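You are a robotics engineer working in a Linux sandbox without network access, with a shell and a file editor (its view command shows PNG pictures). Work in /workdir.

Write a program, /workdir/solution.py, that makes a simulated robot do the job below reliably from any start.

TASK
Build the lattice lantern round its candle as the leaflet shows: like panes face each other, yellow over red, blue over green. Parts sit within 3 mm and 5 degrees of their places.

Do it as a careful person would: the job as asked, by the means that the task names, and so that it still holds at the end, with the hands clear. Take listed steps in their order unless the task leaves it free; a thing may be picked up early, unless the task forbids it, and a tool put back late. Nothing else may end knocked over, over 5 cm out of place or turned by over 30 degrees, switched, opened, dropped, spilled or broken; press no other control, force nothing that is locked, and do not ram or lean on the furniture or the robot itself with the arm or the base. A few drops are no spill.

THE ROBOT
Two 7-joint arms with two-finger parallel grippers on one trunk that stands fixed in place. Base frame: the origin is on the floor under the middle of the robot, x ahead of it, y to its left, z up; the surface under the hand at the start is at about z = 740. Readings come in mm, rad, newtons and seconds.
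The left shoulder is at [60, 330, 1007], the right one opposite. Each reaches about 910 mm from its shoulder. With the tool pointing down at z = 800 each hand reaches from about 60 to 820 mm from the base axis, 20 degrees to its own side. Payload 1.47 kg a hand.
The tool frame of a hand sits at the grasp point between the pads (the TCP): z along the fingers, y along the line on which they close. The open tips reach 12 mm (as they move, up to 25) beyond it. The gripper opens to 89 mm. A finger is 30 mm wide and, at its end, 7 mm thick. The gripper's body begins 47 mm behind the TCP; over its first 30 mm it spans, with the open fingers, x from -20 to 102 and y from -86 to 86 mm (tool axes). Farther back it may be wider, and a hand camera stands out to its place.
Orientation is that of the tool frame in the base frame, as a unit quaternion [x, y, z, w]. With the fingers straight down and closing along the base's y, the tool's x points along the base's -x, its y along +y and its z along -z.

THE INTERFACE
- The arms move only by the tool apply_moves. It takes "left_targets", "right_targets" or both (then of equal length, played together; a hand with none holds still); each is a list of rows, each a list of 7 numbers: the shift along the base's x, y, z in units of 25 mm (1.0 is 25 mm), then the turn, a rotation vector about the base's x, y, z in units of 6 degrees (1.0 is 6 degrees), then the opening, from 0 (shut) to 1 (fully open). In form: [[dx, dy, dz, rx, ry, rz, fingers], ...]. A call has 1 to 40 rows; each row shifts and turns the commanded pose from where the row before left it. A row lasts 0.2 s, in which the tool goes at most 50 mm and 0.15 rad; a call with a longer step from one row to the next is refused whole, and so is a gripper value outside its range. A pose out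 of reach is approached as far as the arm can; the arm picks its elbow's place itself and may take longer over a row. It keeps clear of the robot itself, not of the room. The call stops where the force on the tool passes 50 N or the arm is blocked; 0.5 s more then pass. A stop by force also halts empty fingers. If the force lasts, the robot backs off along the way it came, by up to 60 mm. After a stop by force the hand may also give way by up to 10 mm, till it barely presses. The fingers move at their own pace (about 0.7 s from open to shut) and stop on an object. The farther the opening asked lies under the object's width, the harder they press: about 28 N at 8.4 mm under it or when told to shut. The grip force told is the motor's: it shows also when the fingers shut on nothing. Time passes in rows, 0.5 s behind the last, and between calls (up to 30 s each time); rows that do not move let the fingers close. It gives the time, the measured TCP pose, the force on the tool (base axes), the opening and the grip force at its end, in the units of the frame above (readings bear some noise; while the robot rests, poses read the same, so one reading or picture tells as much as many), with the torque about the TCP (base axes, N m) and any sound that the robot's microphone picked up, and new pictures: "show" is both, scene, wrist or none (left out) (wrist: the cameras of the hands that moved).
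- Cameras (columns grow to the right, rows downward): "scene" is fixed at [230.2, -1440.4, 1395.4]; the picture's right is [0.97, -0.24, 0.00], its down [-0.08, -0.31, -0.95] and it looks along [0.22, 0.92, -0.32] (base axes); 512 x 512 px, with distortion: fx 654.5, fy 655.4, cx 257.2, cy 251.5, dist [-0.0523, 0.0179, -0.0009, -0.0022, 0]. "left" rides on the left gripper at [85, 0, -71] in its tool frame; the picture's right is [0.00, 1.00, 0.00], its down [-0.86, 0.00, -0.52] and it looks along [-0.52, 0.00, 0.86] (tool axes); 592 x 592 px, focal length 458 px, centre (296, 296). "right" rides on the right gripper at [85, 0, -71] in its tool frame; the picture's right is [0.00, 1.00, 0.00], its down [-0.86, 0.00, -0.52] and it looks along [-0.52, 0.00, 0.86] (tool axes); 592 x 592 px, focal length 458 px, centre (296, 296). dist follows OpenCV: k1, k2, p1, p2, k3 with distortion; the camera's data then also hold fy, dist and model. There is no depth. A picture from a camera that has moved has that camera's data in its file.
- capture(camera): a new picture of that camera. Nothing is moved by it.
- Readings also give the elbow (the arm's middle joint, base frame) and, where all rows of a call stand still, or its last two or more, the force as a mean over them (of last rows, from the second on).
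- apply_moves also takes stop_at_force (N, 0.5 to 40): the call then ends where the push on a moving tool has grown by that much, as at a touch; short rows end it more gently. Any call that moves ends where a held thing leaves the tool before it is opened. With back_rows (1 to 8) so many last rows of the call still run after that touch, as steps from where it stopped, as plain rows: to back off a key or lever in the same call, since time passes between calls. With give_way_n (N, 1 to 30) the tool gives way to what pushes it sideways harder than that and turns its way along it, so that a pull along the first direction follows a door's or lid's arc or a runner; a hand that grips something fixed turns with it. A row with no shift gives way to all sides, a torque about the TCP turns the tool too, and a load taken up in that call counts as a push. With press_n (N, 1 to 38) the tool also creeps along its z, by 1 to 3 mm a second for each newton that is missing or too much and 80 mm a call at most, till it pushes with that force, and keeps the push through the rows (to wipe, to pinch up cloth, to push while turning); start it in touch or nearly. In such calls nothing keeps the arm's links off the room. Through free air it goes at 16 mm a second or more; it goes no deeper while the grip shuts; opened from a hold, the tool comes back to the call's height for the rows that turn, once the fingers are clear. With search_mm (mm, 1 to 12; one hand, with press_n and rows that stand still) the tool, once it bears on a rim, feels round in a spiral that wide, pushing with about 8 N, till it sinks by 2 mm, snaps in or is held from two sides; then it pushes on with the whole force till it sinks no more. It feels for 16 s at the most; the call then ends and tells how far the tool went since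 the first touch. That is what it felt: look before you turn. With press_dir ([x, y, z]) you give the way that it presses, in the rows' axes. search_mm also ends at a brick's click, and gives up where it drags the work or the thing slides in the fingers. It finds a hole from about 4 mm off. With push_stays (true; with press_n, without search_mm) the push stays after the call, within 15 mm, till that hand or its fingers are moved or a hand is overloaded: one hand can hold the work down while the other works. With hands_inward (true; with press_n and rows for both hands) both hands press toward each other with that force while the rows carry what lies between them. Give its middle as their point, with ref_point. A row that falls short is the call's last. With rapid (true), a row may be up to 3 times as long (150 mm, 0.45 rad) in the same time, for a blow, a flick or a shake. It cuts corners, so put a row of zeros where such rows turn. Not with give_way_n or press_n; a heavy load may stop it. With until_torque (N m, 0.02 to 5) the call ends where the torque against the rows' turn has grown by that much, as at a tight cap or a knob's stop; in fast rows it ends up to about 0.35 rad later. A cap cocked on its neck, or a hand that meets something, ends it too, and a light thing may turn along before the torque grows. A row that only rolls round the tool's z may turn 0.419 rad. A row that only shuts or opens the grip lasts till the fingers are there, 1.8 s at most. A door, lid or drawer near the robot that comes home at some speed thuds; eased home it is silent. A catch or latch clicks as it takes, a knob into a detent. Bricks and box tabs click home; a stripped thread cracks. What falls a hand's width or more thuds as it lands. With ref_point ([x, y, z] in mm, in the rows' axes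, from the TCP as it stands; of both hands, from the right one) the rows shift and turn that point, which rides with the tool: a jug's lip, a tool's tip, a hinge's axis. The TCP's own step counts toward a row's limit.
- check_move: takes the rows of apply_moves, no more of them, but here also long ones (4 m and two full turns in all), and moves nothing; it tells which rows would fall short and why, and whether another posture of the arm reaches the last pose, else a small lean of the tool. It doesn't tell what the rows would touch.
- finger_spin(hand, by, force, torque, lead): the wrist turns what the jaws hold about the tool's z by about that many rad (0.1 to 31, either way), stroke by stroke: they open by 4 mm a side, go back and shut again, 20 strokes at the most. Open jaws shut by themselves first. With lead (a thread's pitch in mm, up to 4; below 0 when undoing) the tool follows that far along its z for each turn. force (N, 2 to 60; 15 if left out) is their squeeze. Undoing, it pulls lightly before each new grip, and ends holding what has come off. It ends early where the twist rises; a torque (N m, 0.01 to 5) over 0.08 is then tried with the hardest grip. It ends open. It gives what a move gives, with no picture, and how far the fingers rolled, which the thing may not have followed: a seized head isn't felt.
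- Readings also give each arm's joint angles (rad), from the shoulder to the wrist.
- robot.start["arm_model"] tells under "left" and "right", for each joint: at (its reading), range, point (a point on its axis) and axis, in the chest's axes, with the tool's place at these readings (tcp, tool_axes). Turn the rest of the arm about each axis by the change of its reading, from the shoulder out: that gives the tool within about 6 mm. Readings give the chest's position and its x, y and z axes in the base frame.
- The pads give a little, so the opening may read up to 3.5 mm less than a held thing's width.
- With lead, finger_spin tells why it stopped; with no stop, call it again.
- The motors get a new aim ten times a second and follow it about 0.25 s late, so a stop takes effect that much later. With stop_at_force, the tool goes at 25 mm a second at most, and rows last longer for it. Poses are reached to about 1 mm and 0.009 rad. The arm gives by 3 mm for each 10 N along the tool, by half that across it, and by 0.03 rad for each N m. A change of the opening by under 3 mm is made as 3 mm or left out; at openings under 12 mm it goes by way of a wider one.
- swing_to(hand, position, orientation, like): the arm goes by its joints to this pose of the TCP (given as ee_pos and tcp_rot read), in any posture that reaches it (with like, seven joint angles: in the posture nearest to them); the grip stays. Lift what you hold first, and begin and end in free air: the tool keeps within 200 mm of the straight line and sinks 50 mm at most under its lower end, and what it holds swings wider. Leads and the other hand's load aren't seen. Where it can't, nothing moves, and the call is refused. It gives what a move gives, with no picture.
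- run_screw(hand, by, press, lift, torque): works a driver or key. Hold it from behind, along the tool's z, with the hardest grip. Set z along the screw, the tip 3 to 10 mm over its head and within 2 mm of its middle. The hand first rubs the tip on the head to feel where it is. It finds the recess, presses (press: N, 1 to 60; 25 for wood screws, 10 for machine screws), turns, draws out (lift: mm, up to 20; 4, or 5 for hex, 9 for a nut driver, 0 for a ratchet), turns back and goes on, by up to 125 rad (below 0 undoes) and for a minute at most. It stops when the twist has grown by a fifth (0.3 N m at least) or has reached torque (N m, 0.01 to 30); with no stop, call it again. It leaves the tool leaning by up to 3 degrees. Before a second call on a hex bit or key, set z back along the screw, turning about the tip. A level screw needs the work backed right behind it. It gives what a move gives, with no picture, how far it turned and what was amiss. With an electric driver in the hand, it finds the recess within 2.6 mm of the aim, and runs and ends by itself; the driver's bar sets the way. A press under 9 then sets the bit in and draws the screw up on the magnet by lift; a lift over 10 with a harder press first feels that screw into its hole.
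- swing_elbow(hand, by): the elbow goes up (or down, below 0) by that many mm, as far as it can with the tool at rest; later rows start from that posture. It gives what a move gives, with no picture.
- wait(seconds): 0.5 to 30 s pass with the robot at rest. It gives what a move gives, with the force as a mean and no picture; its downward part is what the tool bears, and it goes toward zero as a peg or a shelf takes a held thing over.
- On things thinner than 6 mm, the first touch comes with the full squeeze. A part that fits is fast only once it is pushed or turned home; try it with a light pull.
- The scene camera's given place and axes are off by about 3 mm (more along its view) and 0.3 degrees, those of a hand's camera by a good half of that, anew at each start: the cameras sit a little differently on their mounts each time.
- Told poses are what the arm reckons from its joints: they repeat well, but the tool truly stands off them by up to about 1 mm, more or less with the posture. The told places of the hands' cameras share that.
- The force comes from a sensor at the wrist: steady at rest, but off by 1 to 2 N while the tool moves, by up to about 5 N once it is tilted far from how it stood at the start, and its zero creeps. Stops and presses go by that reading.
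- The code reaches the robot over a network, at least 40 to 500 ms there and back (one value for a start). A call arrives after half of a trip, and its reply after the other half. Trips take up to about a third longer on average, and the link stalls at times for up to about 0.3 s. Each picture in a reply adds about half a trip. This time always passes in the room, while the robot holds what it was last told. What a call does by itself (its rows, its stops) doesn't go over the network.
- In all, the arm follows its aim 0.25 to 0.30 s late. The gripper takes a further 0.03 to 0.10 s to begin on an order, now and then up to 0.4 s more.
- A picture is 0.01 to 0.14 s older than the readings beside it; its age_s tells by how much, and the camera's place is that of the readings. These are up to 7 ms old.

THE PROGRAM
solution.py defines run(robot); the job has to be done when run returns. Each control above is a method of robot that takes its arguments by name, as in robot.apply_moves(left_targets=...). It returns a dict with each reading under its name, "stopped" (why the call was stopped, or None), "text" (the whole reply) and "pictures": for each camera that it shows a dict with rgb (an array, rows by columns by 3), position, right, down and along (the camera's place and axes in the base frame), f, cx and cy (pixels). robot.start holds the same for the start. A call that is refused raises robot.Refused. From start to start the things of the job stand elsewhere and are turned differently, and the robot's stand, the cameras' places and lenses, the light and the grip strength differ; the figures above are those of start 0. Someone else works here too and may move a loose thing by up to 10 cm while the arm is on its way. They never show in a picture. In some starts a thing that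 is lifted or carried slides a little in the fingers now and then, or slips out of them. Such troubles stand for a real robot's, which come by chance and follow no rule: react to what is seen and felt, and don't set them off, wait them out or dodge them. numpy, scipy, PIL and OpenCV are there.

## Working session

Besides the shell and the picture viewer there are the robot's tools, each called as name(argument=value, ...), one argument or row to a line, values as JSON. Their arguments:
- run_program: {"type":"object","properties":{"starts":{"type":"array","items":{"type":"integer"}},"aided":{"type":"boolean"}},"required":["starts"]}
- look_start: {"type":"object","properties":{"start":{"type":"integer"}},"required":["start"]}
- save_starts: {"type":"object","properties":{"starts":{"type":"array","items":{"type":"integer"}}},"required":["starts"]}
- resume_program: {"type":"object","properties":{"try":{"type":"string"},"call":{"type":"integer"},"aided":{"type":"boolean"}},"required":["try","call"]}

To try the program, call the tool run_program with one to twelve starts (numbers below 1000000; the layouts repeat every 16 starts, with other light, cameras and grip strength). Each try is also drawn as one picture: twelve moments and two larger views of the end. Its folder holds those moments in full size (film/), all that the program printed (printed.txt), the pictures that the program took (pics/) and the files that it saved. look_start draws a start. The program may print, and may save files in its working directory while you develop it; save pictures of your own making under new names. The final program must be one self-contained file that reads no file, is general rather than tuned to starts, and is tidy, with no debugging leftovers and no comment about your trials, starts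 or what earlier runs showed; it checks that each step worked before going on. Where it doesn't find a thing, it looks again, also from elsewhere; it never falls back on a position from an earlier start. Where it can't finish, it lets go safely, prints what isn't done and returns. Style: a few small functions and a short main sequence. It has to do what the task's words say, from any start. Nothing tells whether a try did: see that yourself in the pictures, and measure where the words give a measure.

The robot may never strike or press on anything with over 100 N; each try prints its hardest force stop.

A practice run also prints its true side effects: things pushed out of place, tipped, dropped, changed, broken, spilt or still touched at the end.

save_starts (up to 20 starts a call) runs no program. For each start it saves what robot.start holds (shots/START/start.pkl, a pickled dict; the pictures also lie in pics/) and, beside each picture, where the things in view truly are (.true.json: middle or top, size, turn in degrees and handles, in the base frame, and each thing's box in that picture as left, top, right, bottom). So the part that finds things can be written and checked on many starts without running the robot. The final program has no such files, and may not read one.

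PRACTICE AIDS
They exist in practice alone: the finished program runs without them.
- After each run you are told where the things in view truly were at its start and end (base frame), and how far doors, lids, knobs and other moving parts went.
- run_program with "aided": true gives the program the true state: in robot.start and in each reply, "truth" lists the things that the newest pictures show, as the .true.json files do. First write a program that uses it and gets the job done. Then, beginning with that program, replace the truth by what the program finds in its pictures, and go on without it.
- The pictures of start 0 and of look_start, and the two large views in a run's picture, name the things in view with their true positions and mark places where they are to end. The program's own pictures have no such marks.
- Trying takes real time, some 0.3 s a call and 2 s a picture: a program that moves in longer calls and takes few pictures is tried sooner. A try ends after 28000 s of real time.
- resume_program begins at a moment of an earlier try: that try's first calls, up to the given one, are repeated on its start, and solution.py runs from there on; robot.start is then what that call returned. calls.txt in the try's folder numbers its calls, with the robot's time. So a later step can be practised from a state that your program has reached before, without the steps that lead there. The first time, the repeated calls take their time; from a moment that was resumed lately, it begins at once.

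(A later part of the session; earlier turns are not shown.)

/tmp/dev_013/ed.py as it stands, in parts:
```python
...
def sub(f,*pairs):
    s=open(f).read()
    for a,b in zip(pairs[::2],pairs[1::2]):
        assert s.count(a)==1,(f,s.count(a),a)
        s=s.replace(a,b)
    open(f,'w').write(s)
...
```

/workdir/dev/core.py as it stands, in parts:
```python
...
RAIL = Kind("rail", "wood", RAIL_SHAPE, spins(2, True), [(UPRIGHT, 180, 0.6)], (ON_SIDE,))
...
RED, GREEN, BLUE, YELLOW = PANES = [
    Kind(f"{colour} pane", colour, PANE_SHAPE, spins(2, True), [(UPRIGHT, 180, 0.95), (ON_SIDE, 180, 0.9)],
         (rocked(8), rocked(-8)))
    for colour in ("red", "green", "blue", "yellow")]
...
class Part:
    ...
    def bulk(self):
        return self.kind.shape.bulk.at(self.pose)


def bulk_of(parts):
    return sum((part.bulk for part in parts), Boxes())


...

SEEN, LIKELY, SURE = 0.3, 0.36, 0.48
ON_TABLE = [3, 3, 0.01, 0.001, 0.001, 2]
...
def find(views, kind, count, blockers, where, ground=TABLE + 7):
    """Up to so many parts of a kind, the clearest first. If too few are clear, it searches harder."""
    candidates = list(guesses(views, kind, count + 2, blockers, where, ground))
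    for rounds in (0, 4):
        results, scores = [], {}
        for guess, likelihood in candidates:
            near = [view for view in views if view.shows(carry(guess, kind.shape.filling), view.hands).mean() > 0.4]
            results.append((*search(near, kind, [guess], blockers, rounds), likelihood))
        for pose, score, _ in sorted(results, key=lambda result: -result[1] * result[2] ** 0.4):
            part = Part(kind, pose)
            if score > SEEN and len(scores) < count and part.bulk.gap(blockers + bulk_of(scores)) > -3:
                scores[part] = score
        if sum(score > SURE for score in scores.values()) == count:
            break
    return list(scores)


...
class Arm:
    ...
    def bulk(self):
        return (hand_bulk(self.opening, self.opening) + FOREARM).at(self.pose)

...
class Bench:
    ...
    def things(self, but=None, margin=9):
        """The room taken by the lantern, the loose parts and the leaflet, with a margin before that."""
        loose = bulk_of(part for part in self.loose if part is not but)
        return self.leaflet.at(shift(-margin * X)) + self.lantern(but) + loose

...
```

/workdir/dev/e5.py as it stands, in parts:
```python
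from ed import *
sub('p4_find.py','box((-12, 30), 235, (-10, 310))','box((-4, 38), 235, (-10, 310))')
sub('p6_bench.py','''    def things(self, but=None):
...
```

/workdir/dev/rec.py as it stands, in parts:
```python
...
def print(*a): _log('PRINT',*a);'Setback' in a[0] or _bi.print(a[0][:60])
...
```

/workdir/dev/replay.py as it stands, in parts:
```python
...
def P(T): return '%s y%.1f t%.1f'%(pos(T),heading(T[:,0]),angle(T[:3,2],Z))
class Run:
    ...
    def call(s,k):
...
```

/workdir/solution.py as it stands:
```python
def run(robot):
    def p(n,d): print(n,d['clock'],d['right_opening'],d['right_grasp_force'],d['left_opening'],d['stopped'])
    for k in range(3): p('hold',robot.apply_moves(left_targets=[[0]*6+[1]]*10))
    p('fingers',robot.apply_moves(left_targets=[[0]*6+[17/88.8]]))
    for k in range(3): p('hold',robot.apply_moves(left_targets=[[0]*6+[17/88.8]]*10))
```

```bash
cd /workdir/dev; cat p7_job.py
```

```text
# ---------------------------------------------------------------- picking up

def measure_part(bench, arm, part, views, starts, rounds):
    """A part's pose in close pictures, and how well they agree. One that the other hand holds may have slid in it."""
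    giver, rack = bench.other(arm), Part(RACK, bench.board_poses[RACK])
    racked = part.kind in PANES and part.bulk.gap(rack.bulk) < 15
    if racked:
        bench.find_board(views, RACK, [rack.pose @ shift(aside * X) for aside in (-12, -6, 6, 12)])
    blockers = bench.blockers(but=part)
    if giver.hold:
        more = [shift(out * giver.pose[:3, 2] - down * Z) @ part.pose for out in (0, 7) for down in (0, 6, 12)]
    else:
        more = [guess for guess, _ in guesses(views, part.kind, 1, blockers, disc(pos(part.pose), 30))]
    pose, score = search(views, part.kind, starts + more, blockers, rounds)
    return in_rack(pose, bench.board_poses[RACK]) if racked else pose, score


def inspect(bench, arm, part):
    """Measures a part from close by, and from more sides if it is not clear or lies askew."""
    views = bench.look_round(arm, pos(part.pose))
    pose, score = measure_part(bench, arm, part, views, [part.pose], 4)
    if score < SURE + 0.1 or tilt(pose) > 12:
        views += bench.look_round(arm, pos(part.pose), (30, 120, 240), back=30)
        pose, score = measure_part(bench, arm, part, views, [part.pose, pose], 12)
    if score < SURE:
        bench.doubt(part)
        raise Setback(f"the {part.kind.name} is not where it was seen")
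    if part.kind is CANDLE and abs(pose[2, 2]) < 0.7:
        pose = max((pose, pose @ turn(Y, 180)), key=lambda end: wick_contrast(views, end, bench.blockers(but=part)))
    part.pose = pose


def backed_off(tool, distance):
    """The tool's pose farther up, with the fingers kept in their planes."""
    closing = tool[:3, 1]
    return shift(distance * unit(Z - closing[2] * closing)) @ tool


def has_room(tool, grip, margin, obstacles):
    """Whether a hand can come down to a pose, and open and shut there."""
    hand = hand_bulk(grip.width, grip.opening, margin)
    return all(hand.at(backed_off(tool, height)).gap(obstacles) > 0.3 for height in (0, 35, 90))


def entry(place):
    """How far above its place a part first meets what guides it."""
    if place.kind in (RAIL, *PANES):
        return 124 - carry(place.pose, place.kind.shape.corners)[:, 2].min()
    return 13


def seating(bench, arm, grip, place):
    """The best of the like poses in which a part can be set in its place with this grip, if there is one."""
    options, obstacles = [], bench.things()
    for likeness in place.kind.likenesses:
        tool = bench.base.pose @ place.pose @ likeness @ grip.tool
        above = lifted(tool, entry(place) + 5)
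        if likeness[2, 2] > 0 and arm.reaches(above) and has_room(tool, grip, 1, obstacles):
            options.append((abs(arm.roll(tool) - 180) - 4 * min(arm.spare_reach(above), 40), place.pose @ likeness))
    return min(options, key=lambda option: option[0])[1] if options else None


def choose_grip(bench, arm, part, place):
    """The best grip for which there is room, and the like pose of the part that it refers to.

    With no place given, any grip will do. Grips like those that have just failed are shunned.
    """
    options, obstacles = [], bench.obstacles(arm, but=part)
    serving = [grip for grip in GRIPS[part.kind] if grip.use != MOVE or not place]
    for likeness, grip in itertools.product(part.kind.likenesses, serving):
        pose = part.pose @ likeness
        tool = pose @ grip.rock @ grip.tool
        jams = grip.rock[2, 2] < 1 and angle((pose @ grip.rock)[:3, 2], Z) > 10.5
        if not jams and tool[2, 2] < -0.68 and arm.reaches(lifted(tool, grip.depth + 12)):
            cost = grip.cost + angle(tool[:3, 2], -Z) / 2 + abs(arm.roll(tool) - 180) / 30
            cost += sum(70 * np.exp(-np.hypot(*difference(tool, failed)) / 25) for failed in bench.failed_grips)
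            options += [(cost, 4, grip, pose, tool), (cost + 10, 1, grip, pose, tool)]
    for cost, margin, grip, pose, tool in sorted(options, key=lambda option: option[0]):
        if cost < 200 and has_room(tool, grip, margin, obstacles):
            if not place or grip.use == PASS or seating(bench, arm, grip, place) is not None:
                return grip, pose
    return None


def grasp(bench, arm, part, grip, pose):
    """Shuts the hand on a part, after a last look from just above it."""
    reach = grip.rock @ grip.tool
    arm.set_fingers(grip.opening)
    bench.travel(arm, pose @ reach)
    arm.move(arm.leant(backed_off(pose @ reach, grip.depth + 22), pos(pose)), step=15)
    views, blockers = [bench.look(arm)], bench.blockers(but=part)
    seen = fit(views, part.kind, pose, shift(pos(pose)), [1.5, 1.5, 0.1, 0.05, 0.05, 0.5], blockers, (7, 4, 2))
    tool = seen @ reach
    bench.failed_grips += [tool @ spin for spin in spins(2)]
    if difference(seen, pose)[0] > 4 or edge_agreement(views, (part.kind, seen, blockers)) < LIKELY:
        raise Setback(f"the {part.kind.name} has moved")
    arm.move(backed_off(tool, grip.depth + 6), step=8)
    tare = arm.weight
    if arm.feel(tool, force=6):
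        if arm.pose[2, 3] > tool[2, 3] + 0.4 * grip.depth:
            raise Setback(f"the fingers met something on their way to the {part.kind.name}")
        arm.move(lifted(arm.pose, 1))
    arm.set_fingers(0)
    arm.hold = Hold(part.kind, grip, inv(arm.pose) @ seen @ grip.rock, seen @ grip.rock, tare)
    if not arm.holding():
        raise Setback(f"the fingers did not shut on the {part.kind.name}")
    bench.loose = [other for other in bench.loose if other is not part]


def lift(bench, arm):
    """Draws what the hand holds straight out of its holder, and raises it."""
    start = arm.pose
    arm.move(lifted(start, 20), step=6)
    if arm.hold.kind in (POST, *PANES) and arm.weight > arm.hold.tare + 3:
        arm.feel(start)
        arm.release()
        raise Setback("the part sticks in its holder")
    bench.rise(arm)
    check_hold(arm)
    bench.failed_grips = []


def check_hold(arm):
    if not arm.holding():
        raise Setback(f"the {arm.hold.kind.name} has slipped out of the fingers")


def offering(bench, giver):
    """A level pose over the table in which a hand holds its part upright, and the posture for it."""
    level = turn(X, 90 * giver.sign) @ turn(Z, 90 * giver.sign)
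    roll = max((0, 90, 180, 270), key=lambda roll: (level @ turn(Z, -roll * giver.sign) @ giver.hold.pose)[2, 2])
    hand, things = hand_bulk(0, WIDE_OPEN) + FOREARM + giver.load, bench.things()
    options = []
    for x, y, height in itertools.product(range(420, 601, 30), range(0, 181, 30), range(190, 311, 20)):
        pose = shift(x, y * giver.sign, TABLE + height) @ level @ turn(Z, -roll * giver.sign)
        if bench.other(giver).distance(pose) < EASY_REACH:
            aside = length((pos(pose) - pos(bench.base.pose))[:2])
            options.append((height - min(read_map(bench.table, pos(pose)), 120) - min(aside, 110), pose))
    for _, pose in sorted(options, key=lambda option: option[0]):
        if min(hand.at(pose @ shift(0, 0, -back)).gap(things) for back in (0, 70)) > 15:
            return pose, [0.17, 0.21, 0.02, 2.28, 1.72, 1.45, np.radians(roll) - 2.5]
    raise Setback("there is no room to pass the part from hand to hand")


def pass_over(bench, giver, place):
    """Turns a part upright that was taken lying, and has the other hand take it from above."""
    taker = bench.other(giver)
    pose, posture = offering(bench, giver)
    high = TABLE + 330 - pose[2, 3]
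    giver.move(giver.leant(lifted(giver.pose, 50), pos(giver.pose)))
    giver.go(giver.down_at(pos(pose) + [0, 120 * giver.sign, high], 180 + np.degrees(posture[6])))
    with suppress(Setback):
        giver.swing(lifted(pose, high), posture)
    giver.move(lifted(pose, high))
    giver.move(pose)
    check_hold(giver)
    part = Part(place.kind, giver.pose @ giver.hold.pose)
    inspect(bench, taker, part)
    choice = choose_grip(bench, taker, part, place)
    if not choice or choice[0].use != SEAT:
        raise Setback(f"the other hand cannot take the {place.kind.name}")
    grasp(bench, taker, part, *choice)
    taker.hold.returnable, bench.failed_grips = False, []
    giver.release()
    giver.move(giver.pose @ shift(0, 0, -70), step=12)
    giver.move(lifted(giver.pose @ shift(0, 0, -90), high))
    bench.park(giver)
    return taker


def fetch(bench, place):
    """Takes up a part for this place, the handiest first, and returns the arm that holds it upright."""
    for _ in range(3):
        options = [(bench.nearest_arm(part.pose), part) for part in bench.loose if part.kind is place.kind]
        if not options:
            raise Setback(f"no {place.kind.name} is to be seen")
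        options.sort(key=lambda option: (not choose_grip(bench, *option, place), option[0].distance(option[1].pose)))
        for arm, part in options:
            inspect(bench, arm, part)
            choice = choose_grip(bench, arm, part, place)
            if choice:
                grasp(bench, arm, part, *choice)
                lift(bench, arm)
                return pass_over(bench, arm, place) if arm.hold.grip.use == PASS else arm
        make_room(bench, [part for _, part in options])
    raise Setback(f"the {place.kind.name} is still hemmed in")


# -------------------------------------------------------------- setting down

def free_spots(bench, part, area, room):
    """Poses, within an area of the table, that leave so much room round a part; the nearest come first."""
    corners, others = carry(part.pose, part.kind.shape.corners) - pos(part.pose), bench.things(but=part) + bench.boards
    middles = np.mgrid[380:760:10, -560:561:10, TABLE:TABLE + 1].reshape(3, -1).T - corners[:, 2].min() * Z
    for middle in middles[length(middles - pos(part.pose)).argsort()]:
        spot = shift(middle - pos(part.pose)) @ part.pose
        if read_map(area, middle, *(middle + corners)) > room - 5 and Part(part.kind, spot).bulk.gap(others) > room:
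            yield spot


def put_down(bench, arm, pose):
    """Lowers the held part onto a pose under it, and lets go."""
    tool = pose @ inv(arm.hold.pose)
    arm.move(lifted(tool, min(50, arm.pose[2, 3] - tool[2, 3])), step=15)
    arm.feel(lifted(tool, -8), force=10)
    arm.release()
    arm.move(backed_off(arm.pose, 45), step=8)
    bench.rise(arm)


def put_away(bench, arm):
    """Puts the held part back where it came from, or else on a free spot."""
    hold, obstacles = arm.hold, bench.things() + bench.boards
    spots = (spot for room in (35, 22, 8) for spot in free_spots(bench, Part(hold.kind, hold.origin), bench.bare, room)
             if arm.distance(spot) < EASY_REACH + 60 and difference(spot, hold.origin)[0] > 30
             and arm.reaches(spot @ inv(hold.pose)) and has_room(spot @ inv(hold.pose), hold.grip, 4, obstacles))
    spot = hold.origin if hold.returnable else next(spots, None)
    if spot is None:
        raise Setback("there is no free spot on the table")
    bench.travel(arm, spot @ inv(hold.pose))
    put_down(bench, arm, spot)
    bench.loose.append(Part(hold.kind, spot))


def make_room(bench, hemmed_in):
    """Sets one of the parts that cannot be taken as they should on a free spot, or else a neighbour."""
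    gaps = {part: part.bulk.gap(bulk_of(hemmed_in)) for part in bench.loose if part not in hemmed_in}
    for part in hemmed_in + [part for part in sorted(gaps, key=gaps.get) if gaps[part] < 70]:
        arm = bench.nearest_arm(part.pose)
        if choose_grip(bench, arm, part, None):
            inspect(bench, arm, part)
            choice = choose_grip(bench, arm, part, None)
            if choice:
                grasp(bench, arm, part, *choice)
                lift(bench, arm)
                arm.hold.returnable = False
                put_away(bench, arm)
                return
    raise Setback(f"there is no room to take the {hemmed_in[0].kind.name}")


def bring_base_near(bench):
    """Carries the base by its ring to where both arms reach all of it, unless it stands there."""
    base = bench.base
    if max(arm.distance(base.pose) for arm in bench.arms) < EASY_REACH + 5 and angle(base.pose[:3, 2], Z) < 2:
        return
    arm, others = bench.nearest_arm(base.pose), bench.things(but=base)
    inspect(bench, arm, base)
    choice = choose_grip(bench, arm, base, None)
    spot = next((levelled(spot) for spot in free_spots(bench, base, bench.table, 22)
                 if max(each.distance(spot) for each in bench.arms) < EASY_REACH - 5
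                 and all(base.bulk.at(shift(share * (pos(spot) - pos(base.pose)) + 12 * Z)).gap(others) > 0
                         for share in (0.2, 0.4, 0.6, 0.8))), None)
    if not choice or spot is None:
        raise Setback("the base cannot be brought nearer")
    grasp(bench, arm, base, choice[0], choice[1])
    spot = spot @ inv(base.pose) @ choice[1]
    arm.move(lifted(arm.pose, 20), step=5)
    arm.feel(lifted(spot @ inv(arm.hold.pose), arm.hold.origin[2, 3] + 20 - spot[2, 3]))
    base.pose = arm.pose @ arm.hold.pose
    base.pose[2, 3] = spot[2, 3]
    put_down(bench, arm, base.pose)
    inspect(bench, arm, base)
    if difference(base.pose, spot)[0] > 8:
        raise Setback("the base did not get to its spot")


# ------------------------------------------------------------------ building

AIM_OFFSETS = [(0, 0), (0, 0), (1.5, 0), (-1.5, 0), (0, 1.5), (0, -1.5)]
PLAY_IN_FINGERS = {FRAME: [0.5, 0.3, 3, 1.5, 1, 0.3], ROOF: [0.03, 0.03, 3, 0.05, 0.05, 3]}


def sight_held(bench, arm, view):
    """Measures how the part sits in the fingers, for it may have slid down in them."""
    hold, blockers = arm.hold, bench.things()
    tool = view.tool
    frame = shift(carry(tool, 15 * Z)) @ turn(Z, heading(tool[:, 1]) - 90)
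    leeway = PLAY_IN_FINGERS.get(hold.kind, [0.5, 0.3, 3, 0.3, 1, 0.3])
    results = []
    for slide in (0, 3, 6, 9, 12, 15, -3):
        pose = fit([view], hold.kind, lifted(tool @ hold.pose, -slide), frame, leeway, blockers, (6, 4, 2))
        results.append((edge_agreement([view], (hold.kind, pose, blockers)) - 0.003 * abs(slide), inv(tool) @ pose))
    hold.pose = max(results, key=lambda result: result[0])[1]


def sight_lantern(bench, views, noise=0.0):
    """Measures where the lantern stands, and tells whether that is still about where it stood.

    A change of less than noise is put down to the pictures.
    """
    pose, score = bench.measure_lantern(views, bench.base.pose)
    change = difference(pose, bench.base.pose)[0]
    if score < LIKELY or change > 5:
        return False
    if change > noise:
        bench.base.pose = pose
    return True


def sight(bench, arm):
    """Looks at the held part and the lantern, and tells whether that stood where it should; if not, finds it."""
    view = bench.look(arm)
    check_hold(arm)
    sight_held(bench, arm, view)
    view.hands += arm.load.at(view.tool)
    if sight_lantern(bench, [view], noise=2.5 if arm.hold.kind is ROOF else 0):
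        return True
    views = bench.look_round(arm, pos(bench.base.pose), back=20, higher=80)
    for view in views:
        view.hands += arm.load.at(view.tool)
    bench.find_lantern(views)
    return False


def lower_into(bench, arm, place, offset):
    """Lowers the held part into its place, and tells whether it went home."""
    goal = seating(bench, arm, arm.hold.grip, place)
    if goal is None:
        raise Setback(f"the place of the {place.kind.name} is out of reach")

    def tool(height):
        return shift(*offset, height) @ bench.base.pose @ goal @ inv(arm.hold.pose)

    bench.travel(arm, tool(0) @ shift(-25, 0, 0))
    if not sight(bench, arm):
        return False
    arm.move(bench.aloft(arm, tool(0)))
    arm.move(tool(entry(place) + 16), step=15)
    if not sight(bench, arm):
        return False
    arm.move(tool(entry(place) + 10), step=5)
    arm.feel(tool(-8))
    check_hold(arm)
    if arm.pose[2, 3] > tool(3)[2, 3]:
        sight_held(bench, arm, bench.look(arm))
    if arm.pose[2, 3] < tool(4.5)[2, 3]:
        return True
    arm.move(tool(entry(place) + 10), step=6)
    return False


def install(bench, place):
    """Fetches a part and sets it in its place. One that slips out on the way is looked for there first."""
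    arm, home = fetch(bench, place), False
    with suppress(Setback):
        home = any(lower_into(bench, arm, place, offset) for offset in AIM_OFFSETS)
    if arm.holding() and not home:
        raise Setback(f"the {place.kind.name} does not go into its place")
    depth = arm.hold.grip.depth
    arm.release()
    bench.seated.append(place)
    if home:
        arm.move(lifted(arm.pose, max(depth + 5, entry(place))), step=12)
    else:
        check_places(bench, [place])


def in_place(bench, views, place):
    goal, blockers = bench.base.pose @ place.pose, bench.blockers(but=place)
    pose = fit(views, place.kind, goal, goal, [2, 2, 2, 0.1, 0.1, 1], blockers, (7, 5, 3, 2))
    off, turned = difference(pose, goal)
    return (agreement(views, (place.kind, pose, blockers)) > LIKELY and off < (2.3 if place.kind is ROOF else 3)
            and (turned < 4 or place.kind is CANDLE))


def check_places(bench, places):
    """Looks at the lantern from all sides. A part that is not in its place counts as loose again."""
    arm, views = min(bench.arms, key=lambda arm: difference(arm.pose, bench.base.pose)[0]), []
    for rolls in ((45, 135, 225, 315), (90, 180, 270)):
        views += bench.look_round(arm, carry(bench.base.pose, places[0].pose[2, 3] * Z), rolls, back=35)
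        if not sight_lantern(bench, views):
            raise Setback("the lantern has moved")
        places = [place for place in places if not in_place(bench, views, place)]
        if not places:
            return
    for place in places:
        bench.seated.remove(place)
        starts = [lifted(bench.base.pose @ place.pose, height) for height in np.arange(0, entry(place) + 5, 6)]
        pose, score = search(views, place.kind, starts, bench.blockers(), 4)
        if score > SURE:
            bench.loose.append(Part(place.kind, pose))
    raise Setback(f"the {places[0].kind.name} is not in its place")


def do_step(bench, step):
    for place in step:
        if place not in bench.seated:
            if not bench.seated:
                bring_base_near(bench)
            install(bench, place)
    check_places(bench, step)


def free_hands(bench):
    """Puts away whatever is held, or else sets it down where it is, and takes both hands out of the way."""
    for arm in sorted(bench.arms, key=lambda arm: arm.holding()):
        with suppress(Setback):
            if arm.holding():
                put_away(bench, arm)
        with suppress(Setback):
            if arm.holding():
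                arm.feel(lifted(arm.pose, TABLE - arm.bulk.corners()[..., 2].min()), force=5)
        with suppress(Setback):
            if arm.hold:
                arm.release()
            bench.park(arm)


def persist(bench, action, *arguments, tries=12):
    """Does an action; after a setback it frees the hands, looks for the parts anew and tries again."""
    for attempt in range(tries):
        try:
            if attempt and action is not take_stock:
                bench.find_parts(bench.survey(scatter=min(20 * attempt, 60)))
            return action(bench, *arguments)
        except (Setback, ValueError, cv2.error) as setback:
            print(f"Setback: {setback}.")
            free_hands(bench)
    raise Setback("too many setbacks")


def run(robot):
    bench = Bench(robot)
    try:
        persist(bench, take_stock)
        for step in STEPS:
            persist(bench, do_step, step)
        print("The lantern is built.")
    except Setback:
        missing = [place.kind.name for step in STEPS for place in step if place not in bench.seated]
        print("Not done: " + (", ".join(missing) or "the last check of the lantern") + ".")
    free_hands(bench)
```

```bash
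cd /workdir/dev; cat p1_shapes.py p3_parts.py
```

```text
"""Builds the lattice lantern round its candle, in the order of the leaflet.

Things are found by their colours in the hand cameras' pictures and measured by
fitting their edges. Lengths are in mm and angles in degrees; a pose is a 4 x 4
matrix in the robot's base frame.
"""
import itertools
from contextlib import suppress
from dataclasses import dataclass, replace

import cv2
import numpy as np
from scipy.spatial import ConvexHull
from scipy.spatial.transform import Rotation

X, Y, Z = np.eye(3)


# ------------------------------------------------------------------ geometry

def shift(*offset):
    pose = np.eye(4)
    pose[:3, 3] = np.ravel(offset)
    return pose


def lifted(pose, height):
    return shift(0, 0, height) @ pose


def turn(axis, degrees=1.0):
    pose = np.eye(4)
    pose[:3, :3] = cv2.Rodrigues(np.radians(np.asarray(axis, float) * degrees))[0]
    return pose


def inv(pose):
    return np.linalg.inv(pose)


def pos(pose):
    return pose[:3, 3].copy()


def carry(pose, points):
    return points @ pose[:3, :3].T + pose[:3, 3]


def rotvec(pose):
    return Rotation.from_matrix(pose[:3, :3]).as_rotvec(degrees=True)


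def length(vectors):
    return np.linalg.norm(vectors, axis=-1)


def unit(vectors):
    return vectors / np.maximum(length(vectors), 1e-9)[..., None]


def heading(vector):
    return np.degrees(np.arctan2(vector[1], vector[0]))


def angle(a, b):
    return np.degrees(np.arccos(np.clip(unit(a) @ unit(b), -1, 1)))


def wrap(degrees, period=360):
    return (degrees + period / 2) % period - period / 2


def nudge(x):
    """The pose given by a shift x[:3] and a rotation vector x[3:6]."""
    pose = turn(x[3:6])
    pose[:3, 3] = x[:3]
    return pose


def about(frame, change):
    """A change that is given in a frame, as seen from the base frame."""
    return frame @ change @ inv(frame)


def difference(a, b):
    """How far two poses lie apart, in mm and in degrees."""
    return length(pos(a) - pos(b)), length(rotvec(inv(a) @ b))


class Boxes:
    """Oriented boxes, each with a middle, three axes (rows) and half sizes."""

    def __init__(self, middles=(), axes=(), halves=()):
        self.middles = np.reshape(middles, (-1, 3))
        self.axes = np.reshape(axes, (-1, 3, 3))
        self.halves = np.reshape(halves, (-1, 3))

    @staticmethod
    def around(*pieces):
        low = np.array([p.min(0) for p in pieces])
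        high = np.array([p.max(0) for p in pieces])
        return Boxes((low + high) / 2, [np.eye(3)] * len(pieces), (high - low) / 2)

    def at(self, pose):
        return Boxes(carry(pose, self.middles), self.axes @ pose[:3, :3].T, self.halves)

    def __add__(self, other):
        return Boxes(np.vstack([self.middles, other.middles]), np.vstack([self.axes, other.axes]),
                     np.vstack([self.halves, other.halves]))

    def corners(self):
        return self.middles[:, None] + (box(1, 1, 1) * self.halves[:, None]) @ self.axes

    def gap(self, other):
        """The least clearance to other boxes; below 0 where they overlap."""
        if not len(self.middles) or not len(other.middles):
            return np.inf
        a, b = np.broadcast_arrays(self.axes[:, None], other.axes[None])
        crossed = np.cross(a[..., None, :], b[..., None, :, :]).reshape(*a.shape[:2], 9, 3)
        ways = unit(np.concatenate([a, b, crossed + 1e-6], 2)).swapaxes(2, 3)
        apart = np.abs((self.middles[:, None] - other.middles)[:, :, None] @ ways)
        apart -= self.halves[:, None, None] @ np.abs(a @ ways)
        apart -= other.halves[None, :, None] @ np.abs(b @ ways)
        return apart.max(3).min()

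    def hide(self, points, eye, margin=0.0):
        """Which points the boxes hide from an eye."""
        origin = np.einsum("bij,bj->bi", self.axes, eye - self.middles)[..., None]
        rays = self.axes @ (points - eye).T + 1e-9
        half = (self.halves + margin)[..., None] * np.sign(rays)
        enter, leave = ((-half - origin) / rays).max(1), ((half - origin) / rays).min(1)
        return ((enter < leave) & (enter < 1) & (enter > 0)).any(0)


# -------------------------------------------------------------------- shapes

def box(x, y, z):
    """Corners of a box; a single number stands for a span from minus to plus."""
    spans = [(-s, s) if np.isscalar(s) else s for s in (x, y, z)]
    return np.array(list(itertools.product(*spans)), float)


def hull(*pieces):
    return np.vstack(pieces)


def round_piece(*profile, sides=24):
    """Corners of a turned piece, from pairs of radius and height."""
    turns = np.arange(sides) * 2 * np.pi / sides
    return np.array([[r * np.cos(t), r * np.sin(t), z] for r, z in profile for t in turns])


def fourfold(piece):
    return [carry(turn(Z, 90 * k), piece).round(6) for k in range(4)]


class Shape:
    """A rigid thing made of convex pieces, with points along its edges.

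    Marks are further pieces whose edges show but which hide nothing. Bulk is a
    rougher outline, for keeping clear of the thing.
    """

    def __init__(self, *pieces, marks=(), bulk=None):
        hulls = [ConvexHull(p) for p in pieces]
        planes = [np.unique(h.equations.round(5), axis=0) for h in hulls]
        self.planes = np.vstack(planes)
        self.firsts = np.cumsum([0] + [len(p) for p in planes[:-1]])
        self.corners = np.vstack(pieces)
        self.bulk = Boxes.around(*(bulk or [self.corners]))
        edges = np.vstack([self.edge_points(h) for h in hulls])
        edges = np.vstack([edges[self.exposed(edges)]] + [self.mark_points(m) for m in marks])
        self.points, self.tangents, self.face_a, self.face_b = edges.swapaxes(0, 1)
        self.sharp = (self.face_a * self.face_b).sum(1) < 0.9
        cloud = np.random.default_rng(0).uniform(self.corners.min(0), self.corners.max(0), (3000, 3))
        self.filling = cloud[self.contains(cloud, 0.7)][:150]

    @staticmethod
    def spread(start, end, face_a, face_b):
        size = length(end - start)
        count = int(1.6 * np.sqrt(size) - 1)
        return [[start + (end - start) * (k + 0.5) / count, (end - start) / size, face_a, face_b]
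                for k in range(count)]

    def edge_points(self, convex):
        normals, found = convex.equations[:, :3], []
        for i, k in np.ndindex(convex.neighbors.shape):
            j = convex.neighbors[i, k]
            if j > i and normals[i] @ normals[j] < 0.9999:
                ends = convex.points[np.delete(convex.simplices[i], k)]
                found += self.spread(*ends, normals[i], normals[j])
        return np.reshape(found, (-1, 4, 3))

    def mark_points(self, loop):
        found = []
        for start, end in zip(loop, np.roll(loop, 1, 0)):
            outward = unit((start + end) / 2 - loop.mean(0))
            found += self.spread(start, end, Z, unit(Z - outward))
        return np.reshape(found, (-1, 4, 3))

    def exposed(self, edges):
        """Which edge points have both of their faces in the open."""
        points, _, a, b = edges.swapaxes(0, 1)
        cosine = (a * b).sum(1, keepdims=True)
        return ~(self.contains(points + 0.05 * a + 0.2 * unit(a * cosine - b))
                 | self.contains(points + 0.05 * b + 0.2 * unit(b * cosine - a)))

    def contains(self, points, depth=0.0):
        heights = points @ self.planes[:, :3].T + self.planes[:, 3]
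        return (np.maximum.reduceat(heights, self.firsts, 1) < -depth).any(1)

    def hit(self, points, ways):
        """Which rays, from these points along these ways, meet the shape."""
        slopes = ways @ self.planes[:, :3].T + 1e-9
        reach = -(points @ self.planes[:, :3].T + self.planes[:, 3] + 0.02) / slopes
        enter = np.maximum.reduceat(np.where(slopes < 0, reach, 0), self.firsts, 1)
        leave = np.minimum.reduceat(np.where(slopes > 0, reach, np.inf), self.firsts, 1)
        return (np.maximum(enter, 0) < leave).any(1)


# ----------------------------------------------------------------- the parts

TABLE = 740.0
PITCH = 40.0
UPRIGHT, ON_SIDE = np.eye(4), turn(X, 90)
# Where the posts stand on their board, and the panes in their rack.
CUPS = np.outer([-84, -28, 28, 84], Y)
ROWS = np.outer([-60, -20, 20, 60], X)
SLOTS = np.vstack([ROWS - 55 * Y, ROWS + 55 * Y])


def spins(count, flips=False):
    return [turn(Z, 360 * k / count) @ turn(X, 180 * f) for f in range(1 + flips) for k in range(count)]


def rocked(degrees):
    """The pose of a pane that leans in its slot."""
    return about(shift(0, 0, -18), turn(X, degrees))


def sockets(half, height):
    return fourfold(np.array([[1, 1, 0], [-1, 1, 0], [-1, -1, 0], [1, -1, 0]]) * half + [PITCH, PITCH, height])


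def base_shape():
    ring = round_piece((19.5, 0), (19.5, 9))
    return Shape(box(62, 62, (-24.5, 0)), box(64, 64, (-28, -24.51)), ring, marks=sockets(5.3, 0.05),
                 bulk=[box(63, 63, (-28, 0)), ring])


def post_shape():
    core = hull(box(5, 5, 65.5), box(3.7, 3.7, 68.5))
    corner = hull(box((2.5, 10), (2.5, 10), (-52, 53)), box((4.2, 10), (4.2, 10), (-55.5, 56.5)))
    return Shape(core, *fourfold(corner), bulk=[core, box(10, 10, (-55.5, 56.5))])


def frame_shape():
    bars = fourfold(box((-53, 28), (28, 53), (-6, 7)))
    return Shape(*bars, marks=sockets(5.6, 7.05), bulk=bars)


def roof_shape():
    plug, knob = box(26, 26, (-9.5, 0)), round_piece((10.3, 32), (10.3, 47), (5.5, 52), sides=16)
    return Shape(plug, hull(box(50, 50, (0, 2.7)), box(9, 9, (0, 26.5))), knob,
                 bulk=[plug, box(50, 50, (0, 8)), box(41, 41, (8, 16)), box(27, 27, (16, 26)), knob])


def stand_shape():
    pieces = [box((-256, 33), 120, (0, 10))] + [round_piece((12.5, 10), (12.5, 22.5), sides=16) + cup for cup in CUPS]
    return Shape(*pieces, marks=[round_piece((7.5, 22.55), sides=12) + cup for cup in CUPS], bulk=pieces)


def rack_shape():
    board = box((-206, 83), 120, (0, 10))
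    laths = [box((2.8, 8.7), 95, (10, 22.3)) * [side, 1, 1] + row for row in ROWS for side in (1, -1)]
    return Shape(board, *laths, bulk=[board] + [box(8.7, 95, (10, 22)) + row for row in ROWS])


@dataclass(eq=False)
class Kind:
    """A kind of part.

    Likenesses are the turns that leave it as it is. Rests are the ways it may lie:
    how it is tipped, after how much of a turn it looks the same again, and at which
    share of its height it shows best. Lookalikes are turns that are easily missed.
    """
    name: str
    colour: str
    shape: Shape
    likenesses: list
    rests: list
    lookalikes: tuple = ()


PANE_SHAPE = Shape(hull(box(34.5, 2, (-22, 23)), box(32.5, 2, (-24, 25))))
RAIL_SHAPE = Shape(box(28.5, 6, 7), hull(box(34.5, 2, 5), box(32.5, 2, 7)))

BASE = Kind("base", "wood", base_shape(), spins(4), [(UPRIGHT, 90, 0.7)])
CANDLE = Kind("candle", "white", Shape(round_piece((15, -21), (15, 22))), spins(24),
              [(UPRIGHT, 1, 0.97), (ON_SIDE, 180, 0.6)])
POST = Kind("post", "wood", post_shape(), spins(4, True), [(UPRIGHT, 90, 0.8), (ON_SIDE, 180, 0.8)],
            (turn(Z, 30), turn(Z, -30)))
RAIL = Kind("rail", "wood", RAIL_SHAPE, spins(2, True), [(UPRIGHT, 180, 0.6)], (ON_SIDE,))
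FRAME = Kind("top frame", "wood", frame_shape(), spins(4, True), [(UPRIGHT, 90, 0.9)])
ROOF = Kind("roof", "yellow", roof_shape(), spins(4), [(UPRIGHT, 90, 0.2)])
RED, GREEN, BLUE, YELLOW = PANES = [
    Kind(f"{colour} pane", colour, PANE_SHAPE, spins(2, True), [(UPRIGHT, 180, 0.95), (ON_SIDE, 180, 0.9)],
         (rocked(8), rocked(-8)))
    for colour in ("red", "green", "blue", "yellow")]
STAND = Kind("board of the posts", "any", stand_shape(), [], [])
RACK = Kind("rack of the panes", "any", rack_shape(), [], [])


@dataclass(eq=False)
class Part:
    kind: Kind
    pose: np.ndarray

    @property
    def bulk(self):
        return self.kind.shape.bulk.at(self.pose)


def bulk_of(parts):
    return sum((part.bulk for part in parts), Boxes())


def wall(kind, sides, height):
    return [Part(kind, turn(Z, 90 * side) @ shift(0, PITCH, height)) for side in sides]


# The steps of the leaflet: each part with its place, from the middle of the base's top.
STEPS = [
    [Part(CANDLE, shift(0, 0, 22.5))],
    [Part(POST, spin @ shift(PITCH, PITCH, 55.5)) for spin in spins(4)],
    wall(RED, (0, 2), 24) + wall(GREEN, (1, 3), 24),
    wall(RAIL, (0, 2, 1, 3), 55),
    wall(BLUE, (1, 3), 86) + wall(YELLOW, (0, 2), 86),
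    [Part(FRAME, shift(0, 0, 118.3))],
    [Part(ROOF, shift(0, 0, 126.5))],
]
```

```bash
cd /workdir/dev; cat ed.py | head -30; python3 - <<'E'
from ed import *
sub('p4_find.py','''            part = Part(kind, pose)
            if score > SEEN and len(scores) < count and part.bulk.gap(blockers + bulk_of(scores)) > -3:
                scores[part] = score
''','''            part = Part(kind, pose)
            gap = min(part.bulk.gap(bulk_of(scores)), part.bulk.gap(blockers) + 6 * (score > CLEAR))
            if score > SEEN and len(scores) < count and gap > -3:
                scores[part] = score
''','SEEN, LIKELY, SURE = 0.3, 0.36, 0.48','SEEN, LIKELY, SURE, CLEAR = 0.3, 0.36, 0.48, 0.58')
sub('p7_job.py','score < SURE + 0.1 or','score < CLEAR or')
E
bash build.sh clean; grep -n "CLEAR" core.py; awk 'length>120' ../solution.py | wc -l; cat p2_fit.py
cat > t27.py <<'E'
from replay import *
r=Run('020_start37');b,(v,)=r.call(1);b.loose=[p for p in b.loose if p.kind is not GREEN and p.kind is not RAIL];bl=b.things(margin=0)
print([P(p.pose) for p in find(v,GREEN,2,bl,b.likely)])
E
python3 t27.py
```

```text
import re
def sub(f,*pairs):
    s=open(f).read()
    for a,b in zip(pairs[::2],pairs[1::2]):
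        assert s.count(a)==1,(f,s.count(a),a)
        s=s.replace(a,b)
    open(f,'w').write(s)
def redef(f,name,text,indent=''):
    s=open(f).read()
    m=re.search(r'^%s(def|class) %s\b.*?\n(?=\n*(^ {0,%d}[^\s)]|\Z))'%(indent,name,len(indent)),s,re.S|re.M)
    assert m,name
    open(f,'w').write(s[:m.start()]+text.lstrip('\n')+(s[m.end():] if text else s[m.end():].lstrip('\n')))
ok 2.8
1627 ../solution.py
547:SEEN, LIKELY, SURE, CLEAR = 0.3, 0.36, 0.48, 0.58
681:            gap = min(part.bulk.gap(bulk_of(scores)), part.bulk.gap(blockers) + 6 * (score > CLEAR))
1216:    if score < CLEAR or tilt(pose) > 12:
0
# ------------------------------------------------------------------ pictures

def ramp(values, low, high):
    return np.clip((values - low) / (high - low), 0, 1)


def tints(rgb):
    """Red and blue against green, and the brightness, all as logarithms."""
    red, green, blue = cv2.split(np.log(cv2.GaussianBlur(np.float32(rgb), (0, 0), 0.7) + 8))
    return np.dstack([red - green, blue - green, green])


# How much a pixel looks like each material, from its tints less those of the table.
COLOURS = {
    "wood": lambda r, b, v: ramp(r + b / 2, 0.06, 0.14) * ramp(r, 0.0, 0.1) * ramp(r, 0.95, 0.7),
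    "red": lambda r, b, v: ramp(r + b / 2, 0.3, 0.7) * ramp(r, 0.2, 0.4),
    "green": lambda r, b, v: ramp(r + b / 2, -0.1, -0.35) * ramp(r, -0.03, -0.15) * ramp(b, 0.25, 0.1),
    "blue": lambda r, b, v: ramp(b + r, 0.25, 0.5) * ramp(b, 0.2, 0.5) * ramp(v, -2.2, -1.8),
    "yellow": lambda r, b, v: ramp(r + b / 2, -0.08, -0.16) * ramp(b, -0.1, -0.3) * ramp(r, -0.35, -0.2),
    "white": lambda r, b, v: ramp(b - r, 0.15, 0.28) * ramp(b, 0.6, 0.45) * ramp(r, -0.5, -0.35) * ramp(v, -0.7, -0.35),
    "black": lambda r, b, v: ramp(v, -0.6, -1.2),
    "table": lambda r, b, v: ramp(abs(r + b / 2), 0.1, 0.06) * ramp(abs(b - 0.03), 0.28, 0.2) * ramp(v, -0.6, -0.4),
    "any": lambda r, b, v: np.ones_like(v),
}


class View:
    """A picture from a hand's camera, with the tool's pose and the hands in it."""

    def __init__(self, picture, camera, hands):
        self.rgb = np.asarray(picture["rgb"], np.uint8)
        self.camera = camera
        self.told_tool = camera_pose(picture) @ inv(camera.told_mount)
        self.focal = picture["f"]
        self.centre = np.array([picture["cx"], picture["cy"]]) - 0.5
        self.hands = hands
        self.smooth = cv2.GaussianBlur(np.float32(self.rgb), (0, 0), 0.6)
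        self.masks = {}

    @property
    def tool(self):
        return shift(self.camera.offset) @ self.told_tool

    @property
    def pose(self):
        return self.tool @ self.camera.mount

    def mask(self, colour):
        if colour not in self.masks:
            self.masks[colour] = np.float32(COLOURS[colour](*cv2.split(tints(self.rgb) - self.camera.table_tint)))
        return self.masks[colour]

    def pixels(self, seen):
        """Pixels of points that are given in the camera's frame."""
        return seen[..., :2] / np.maximum(seen[..., 2:], 1e-3) * self.focal + self.centre

    def project(self, points):
        return self.pixels(carry(inv(self.pose), points))

    def shows(self, points, blockers):
        pixels = self.project(points)
        shown = ((pixels > 3) & (pixels < np.array(self.rgb.shape[1::-1]) - 4)).all(1)
        shown[shown] = ~blockers.hide(points[shown], pos(self.pose), 0.3)
        return shown

    def uncovered(self, boxes):
        """A mask of the pixels that none of the boxes falls on."""
        free = np.ones(self.rgb.shape[:2], np.float32)
        for corners in carry(inv(self.pose), boxes.corners()):
            if corners[:, 2].min() > 1:
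                cv2.fillConvexPoly(free, cv2.convexHull(np.int32(self.pixels(corners))), 0)
        return free


def camera_pose(picture):
    pose = shift(picture["position"])
    pose[:3, :3] = Rotation.from_matrix(np.transpose([picture[k] for k in ("right", "down", "along")])).as_matrix()
    return pose


def sample(image, pixels):
    pixels = np.float32(np.clip(pixels, -1, 2000))
    return cv2.remap(image, pixels[..., 0], pixels[..., 1], cv2.INTER_LINEAR, borderMode=cv2.BORDER_REPLICATE)


# ------------------------------------------------------------- fitting edges

class Trace:
    """The edges that a picture shows near those which a shape should have there."""

    def __init__(self, view, shape, colour, seen, blockers, radius):
        self.view = view
        self.points, self.normals, self.outline = self.visible_edges(shape, seen, blockers)
        self.origins = view.pixels(carry(seen, self.points))
        self.offsets = self.strengths = np.zeros((0, 1))
        if len(self.points):
            self.search(colour, radius)

    def visible_edges(self, shape, seen, blockers):
        eye = pos(inv(seen))
        sight = unit(eye - shape.points)
        facing = np.array([(shape.face_a * sight).sum(1), (shape.face_b * sight).sum(1)])
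        contour = facing[0] * facing[1] <= 0
        keep = np.flatnonzero(contour | (shape.sharp & (facing.min(0) > 0.1)))
        keep = keep[~shape.hit(shape.points[keep], sight[keep])]
        keep = keep[self.view.shows(carry(self.view.pose @ seen, shape.points[keep]), blockers)]
        points, sight, tangents = shape.points[keep], sight[keep], shape.tangents[keep]
        outward = unit(np.cross(sight, tangents))
        outward *= np.where((outward * (shape.face_a + shape.face_b)[keep]).sum(1) < 0, -1, 1)[:, None]
        outline = contour[keep] & ~shape.hit(points + 0.3 * outward + 200 * sight, -sight)
        here, along, beside = (self.view.pixels(carry(seen, points + way)) for way in (0, tangents, outward))
        normals = unit(along - here) @ [[0, 1], [-1, 0]]
        return points, normals * np.sign((normals * (beside - here)).sum(1))[:, None], outline

    def search(self, colour, radius):
        """Finds the steps in colour across each edge; on the outline, those that leave the material count most."""
        steps = np.arange(-radius - 3, radius + 3.1, 0.5)
        lines = self.origins[:, None] + steps[:, None] * self.normals[:, None]
        sideways = (self.normals @ [[0, 1], [-1, 0]])[:, None]
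        profile = sum(sample(self.view.smooth, lines + k * sideways) for k in (-1.5, 0, 1.5)) / 3
        slope = length(np.roll(profile, -1, 1) - np.roll(profile, 1, 1))
        before, after = np.roll(slope, 1, 1), np.roll(slope, -1, 1)
        offsets = steps + 0.25 * (after - before) / np.maximum(2 * slope - before - after, 1e-6)
        strengths = slope ** 2 / (slope ** 2 + 7 ** 2) * ((slope > before) & (slope >= after))
        mask = sample(self.view.mask(colour), lines)
        leaving = sum(np.roll(mask, k, 1) - np.roll(mask, -k, 1) for k in (2, 4, 6)) / 3
        leaving = np.maximum(leaving, 0) * slope / cv2.dilate(slope + 1e-6, np.ones((1, 13)))
        strengths *= 0.25 + 0.75 * self.outline[:, None] * leaving
        best = 6 + np.argsort(-strengths[:, 6:-6], 1)[:, :4]
        self.offsets, self.strengths = (np.take_along_axis(a, best, 1) for a in (offsets, strengths))

    def across(self, seen):
        return ((self.view.pixels(carry(seen, self.points)) - self.origins) * self.normals).sum(1)

    def match(self, seen, width):
        """For each point, the way to the likeliest edge in pixels, and its weight."""
        errors = self.offsets - self.across(seen)[:, None]
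        weights = self.strengths * np.exp(-0.5 * np.minimum((errors / width) ** 2, 50))
        best = np.arange(len(errors)), weights.argmax(1)
        return np.clip(errors[best], -50, 50), weights[best]


def align(sights, leeway, radii):
    """The parameters with which shapes lie best on their edges in the pictures.

    A sight is a view, a shape, its colour, what may hide it, and a function from the
    parameters to the shape's pose in the camera's frame. Leeway tells how far each
    parameter is likely to lie from 0.
    """
    leeway = np.asarray(leeway, float)
    x, probes = np.zeros(len(leeway)), 0.01 * np.eye(len(leeway))
    for radius in radii:
        traces = []
        for view, shape, colour, blockers, seen in sights:
            trace = Trace(view, shape, colour, seen(x), blockers, radius)
            traces.append((trace, seen, np.array([trace.across(seen(x + p)) for p in probes]) / 0.01))
        for width in radius * np.array([0.6, 0.5, 0.4, 0.3, 0.3]):
            normal, pull = np.diag(leeway ** -2), -x / leeway ** 2
            for trace, seen, slopes in traces:
                errors, weights = trace.match(seen(x), width)
                weighted = slopes * weights * np.where(trace.outline, 1, min(1, 3 / radius)) / (1 + width ** 2)
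                normal, pull = normal + weighted @ slopes.T, pull + weighted @ errors
            x = x + np.linalg.solve(normal, pull)
    return x


def sights_of(views, kind, pose, frame, blockers):
    """Sights of a part whose parameters are shifts along, and turns about, the axes of frame."""
    tail = inv(frame) @ pose
    return [(view, kind.shape, kind.colour, blockers + view.hands,
             lambda x, head=inv(view.pose) @ frame: head @ nudge(x) @ tail) for view in views]


def fit(views, kind, pose, frame, leeway, blockers, radii):
    """Refines a part's pose. Leeway is given along and about the axes of frame."""
    return about(frame, nudge(align(sights_of(views, kind, pose, frame, blockers), leeway, radii))) @ pose


def edge_agreement(views, *pieces):
    """How well the pictures show the edges of some pieces, from 0 to 1.

    A piece is a kind of part, its pose and what may hide it.
    """
    edges = [np.zeros(4)]
    for view, (kind, pose, blockers) in itertools.product(views, pieces):
        seen = inv(view.pose) @ pose
        trace = Trace(view, kind.shape, kind.colour, seen, blockers + view.hands, 3)
        edges.append(trace.match(seen, 1.0)[1] * np.where(trace.outline, 1, 3))
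    return np.sqrt(np.concatenate(edges)).mean()


def agreement(views, *pieces):
    """As edge_agreement, but less where the pieces do not show their colours."""
    filling = [np.zeros(4)]
    for view, (kind, pose, blockers) in itertools.product(views, pieces):
        inside = carry(pose, kind.shape.filling)
        shown = view.shows(inside, blockers + view.hands)
        filling.append(sample(view.mask(kind.colour), view.project(inside)[None])[0][shown])
    return edge_agreement(views, *pieces) * ramp(np.concatenate(filling).mean(), 0.0, 0.45)


['[672.3 -85.4 742.5] y88.1 t90.0', '[657.2 -74.4 768.4] y-1.0 t0.0']
```

```bash
cd /workdir; cmp dev/core.py solution.py && wc -l solution.py && tail -15 solution.py
```

```text
1627 solution.py
            free_hands(bench)
    raise Setback("too many setbacks")


def run(robot):
    bench = Bench(robot)
    try:
        persist(bench, take_stock)
        for step in STEPS:
            persist(bench, do_step, step)
        print("The lantern is built.")
    except Setback:
        missing = [place.kind.name for step in STEPS for place in step if place not in bench.seated]
        print("Not done: " + (", ".join(missing) or "the last check of the lantern") + ".")
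    free_hands(bench)
```

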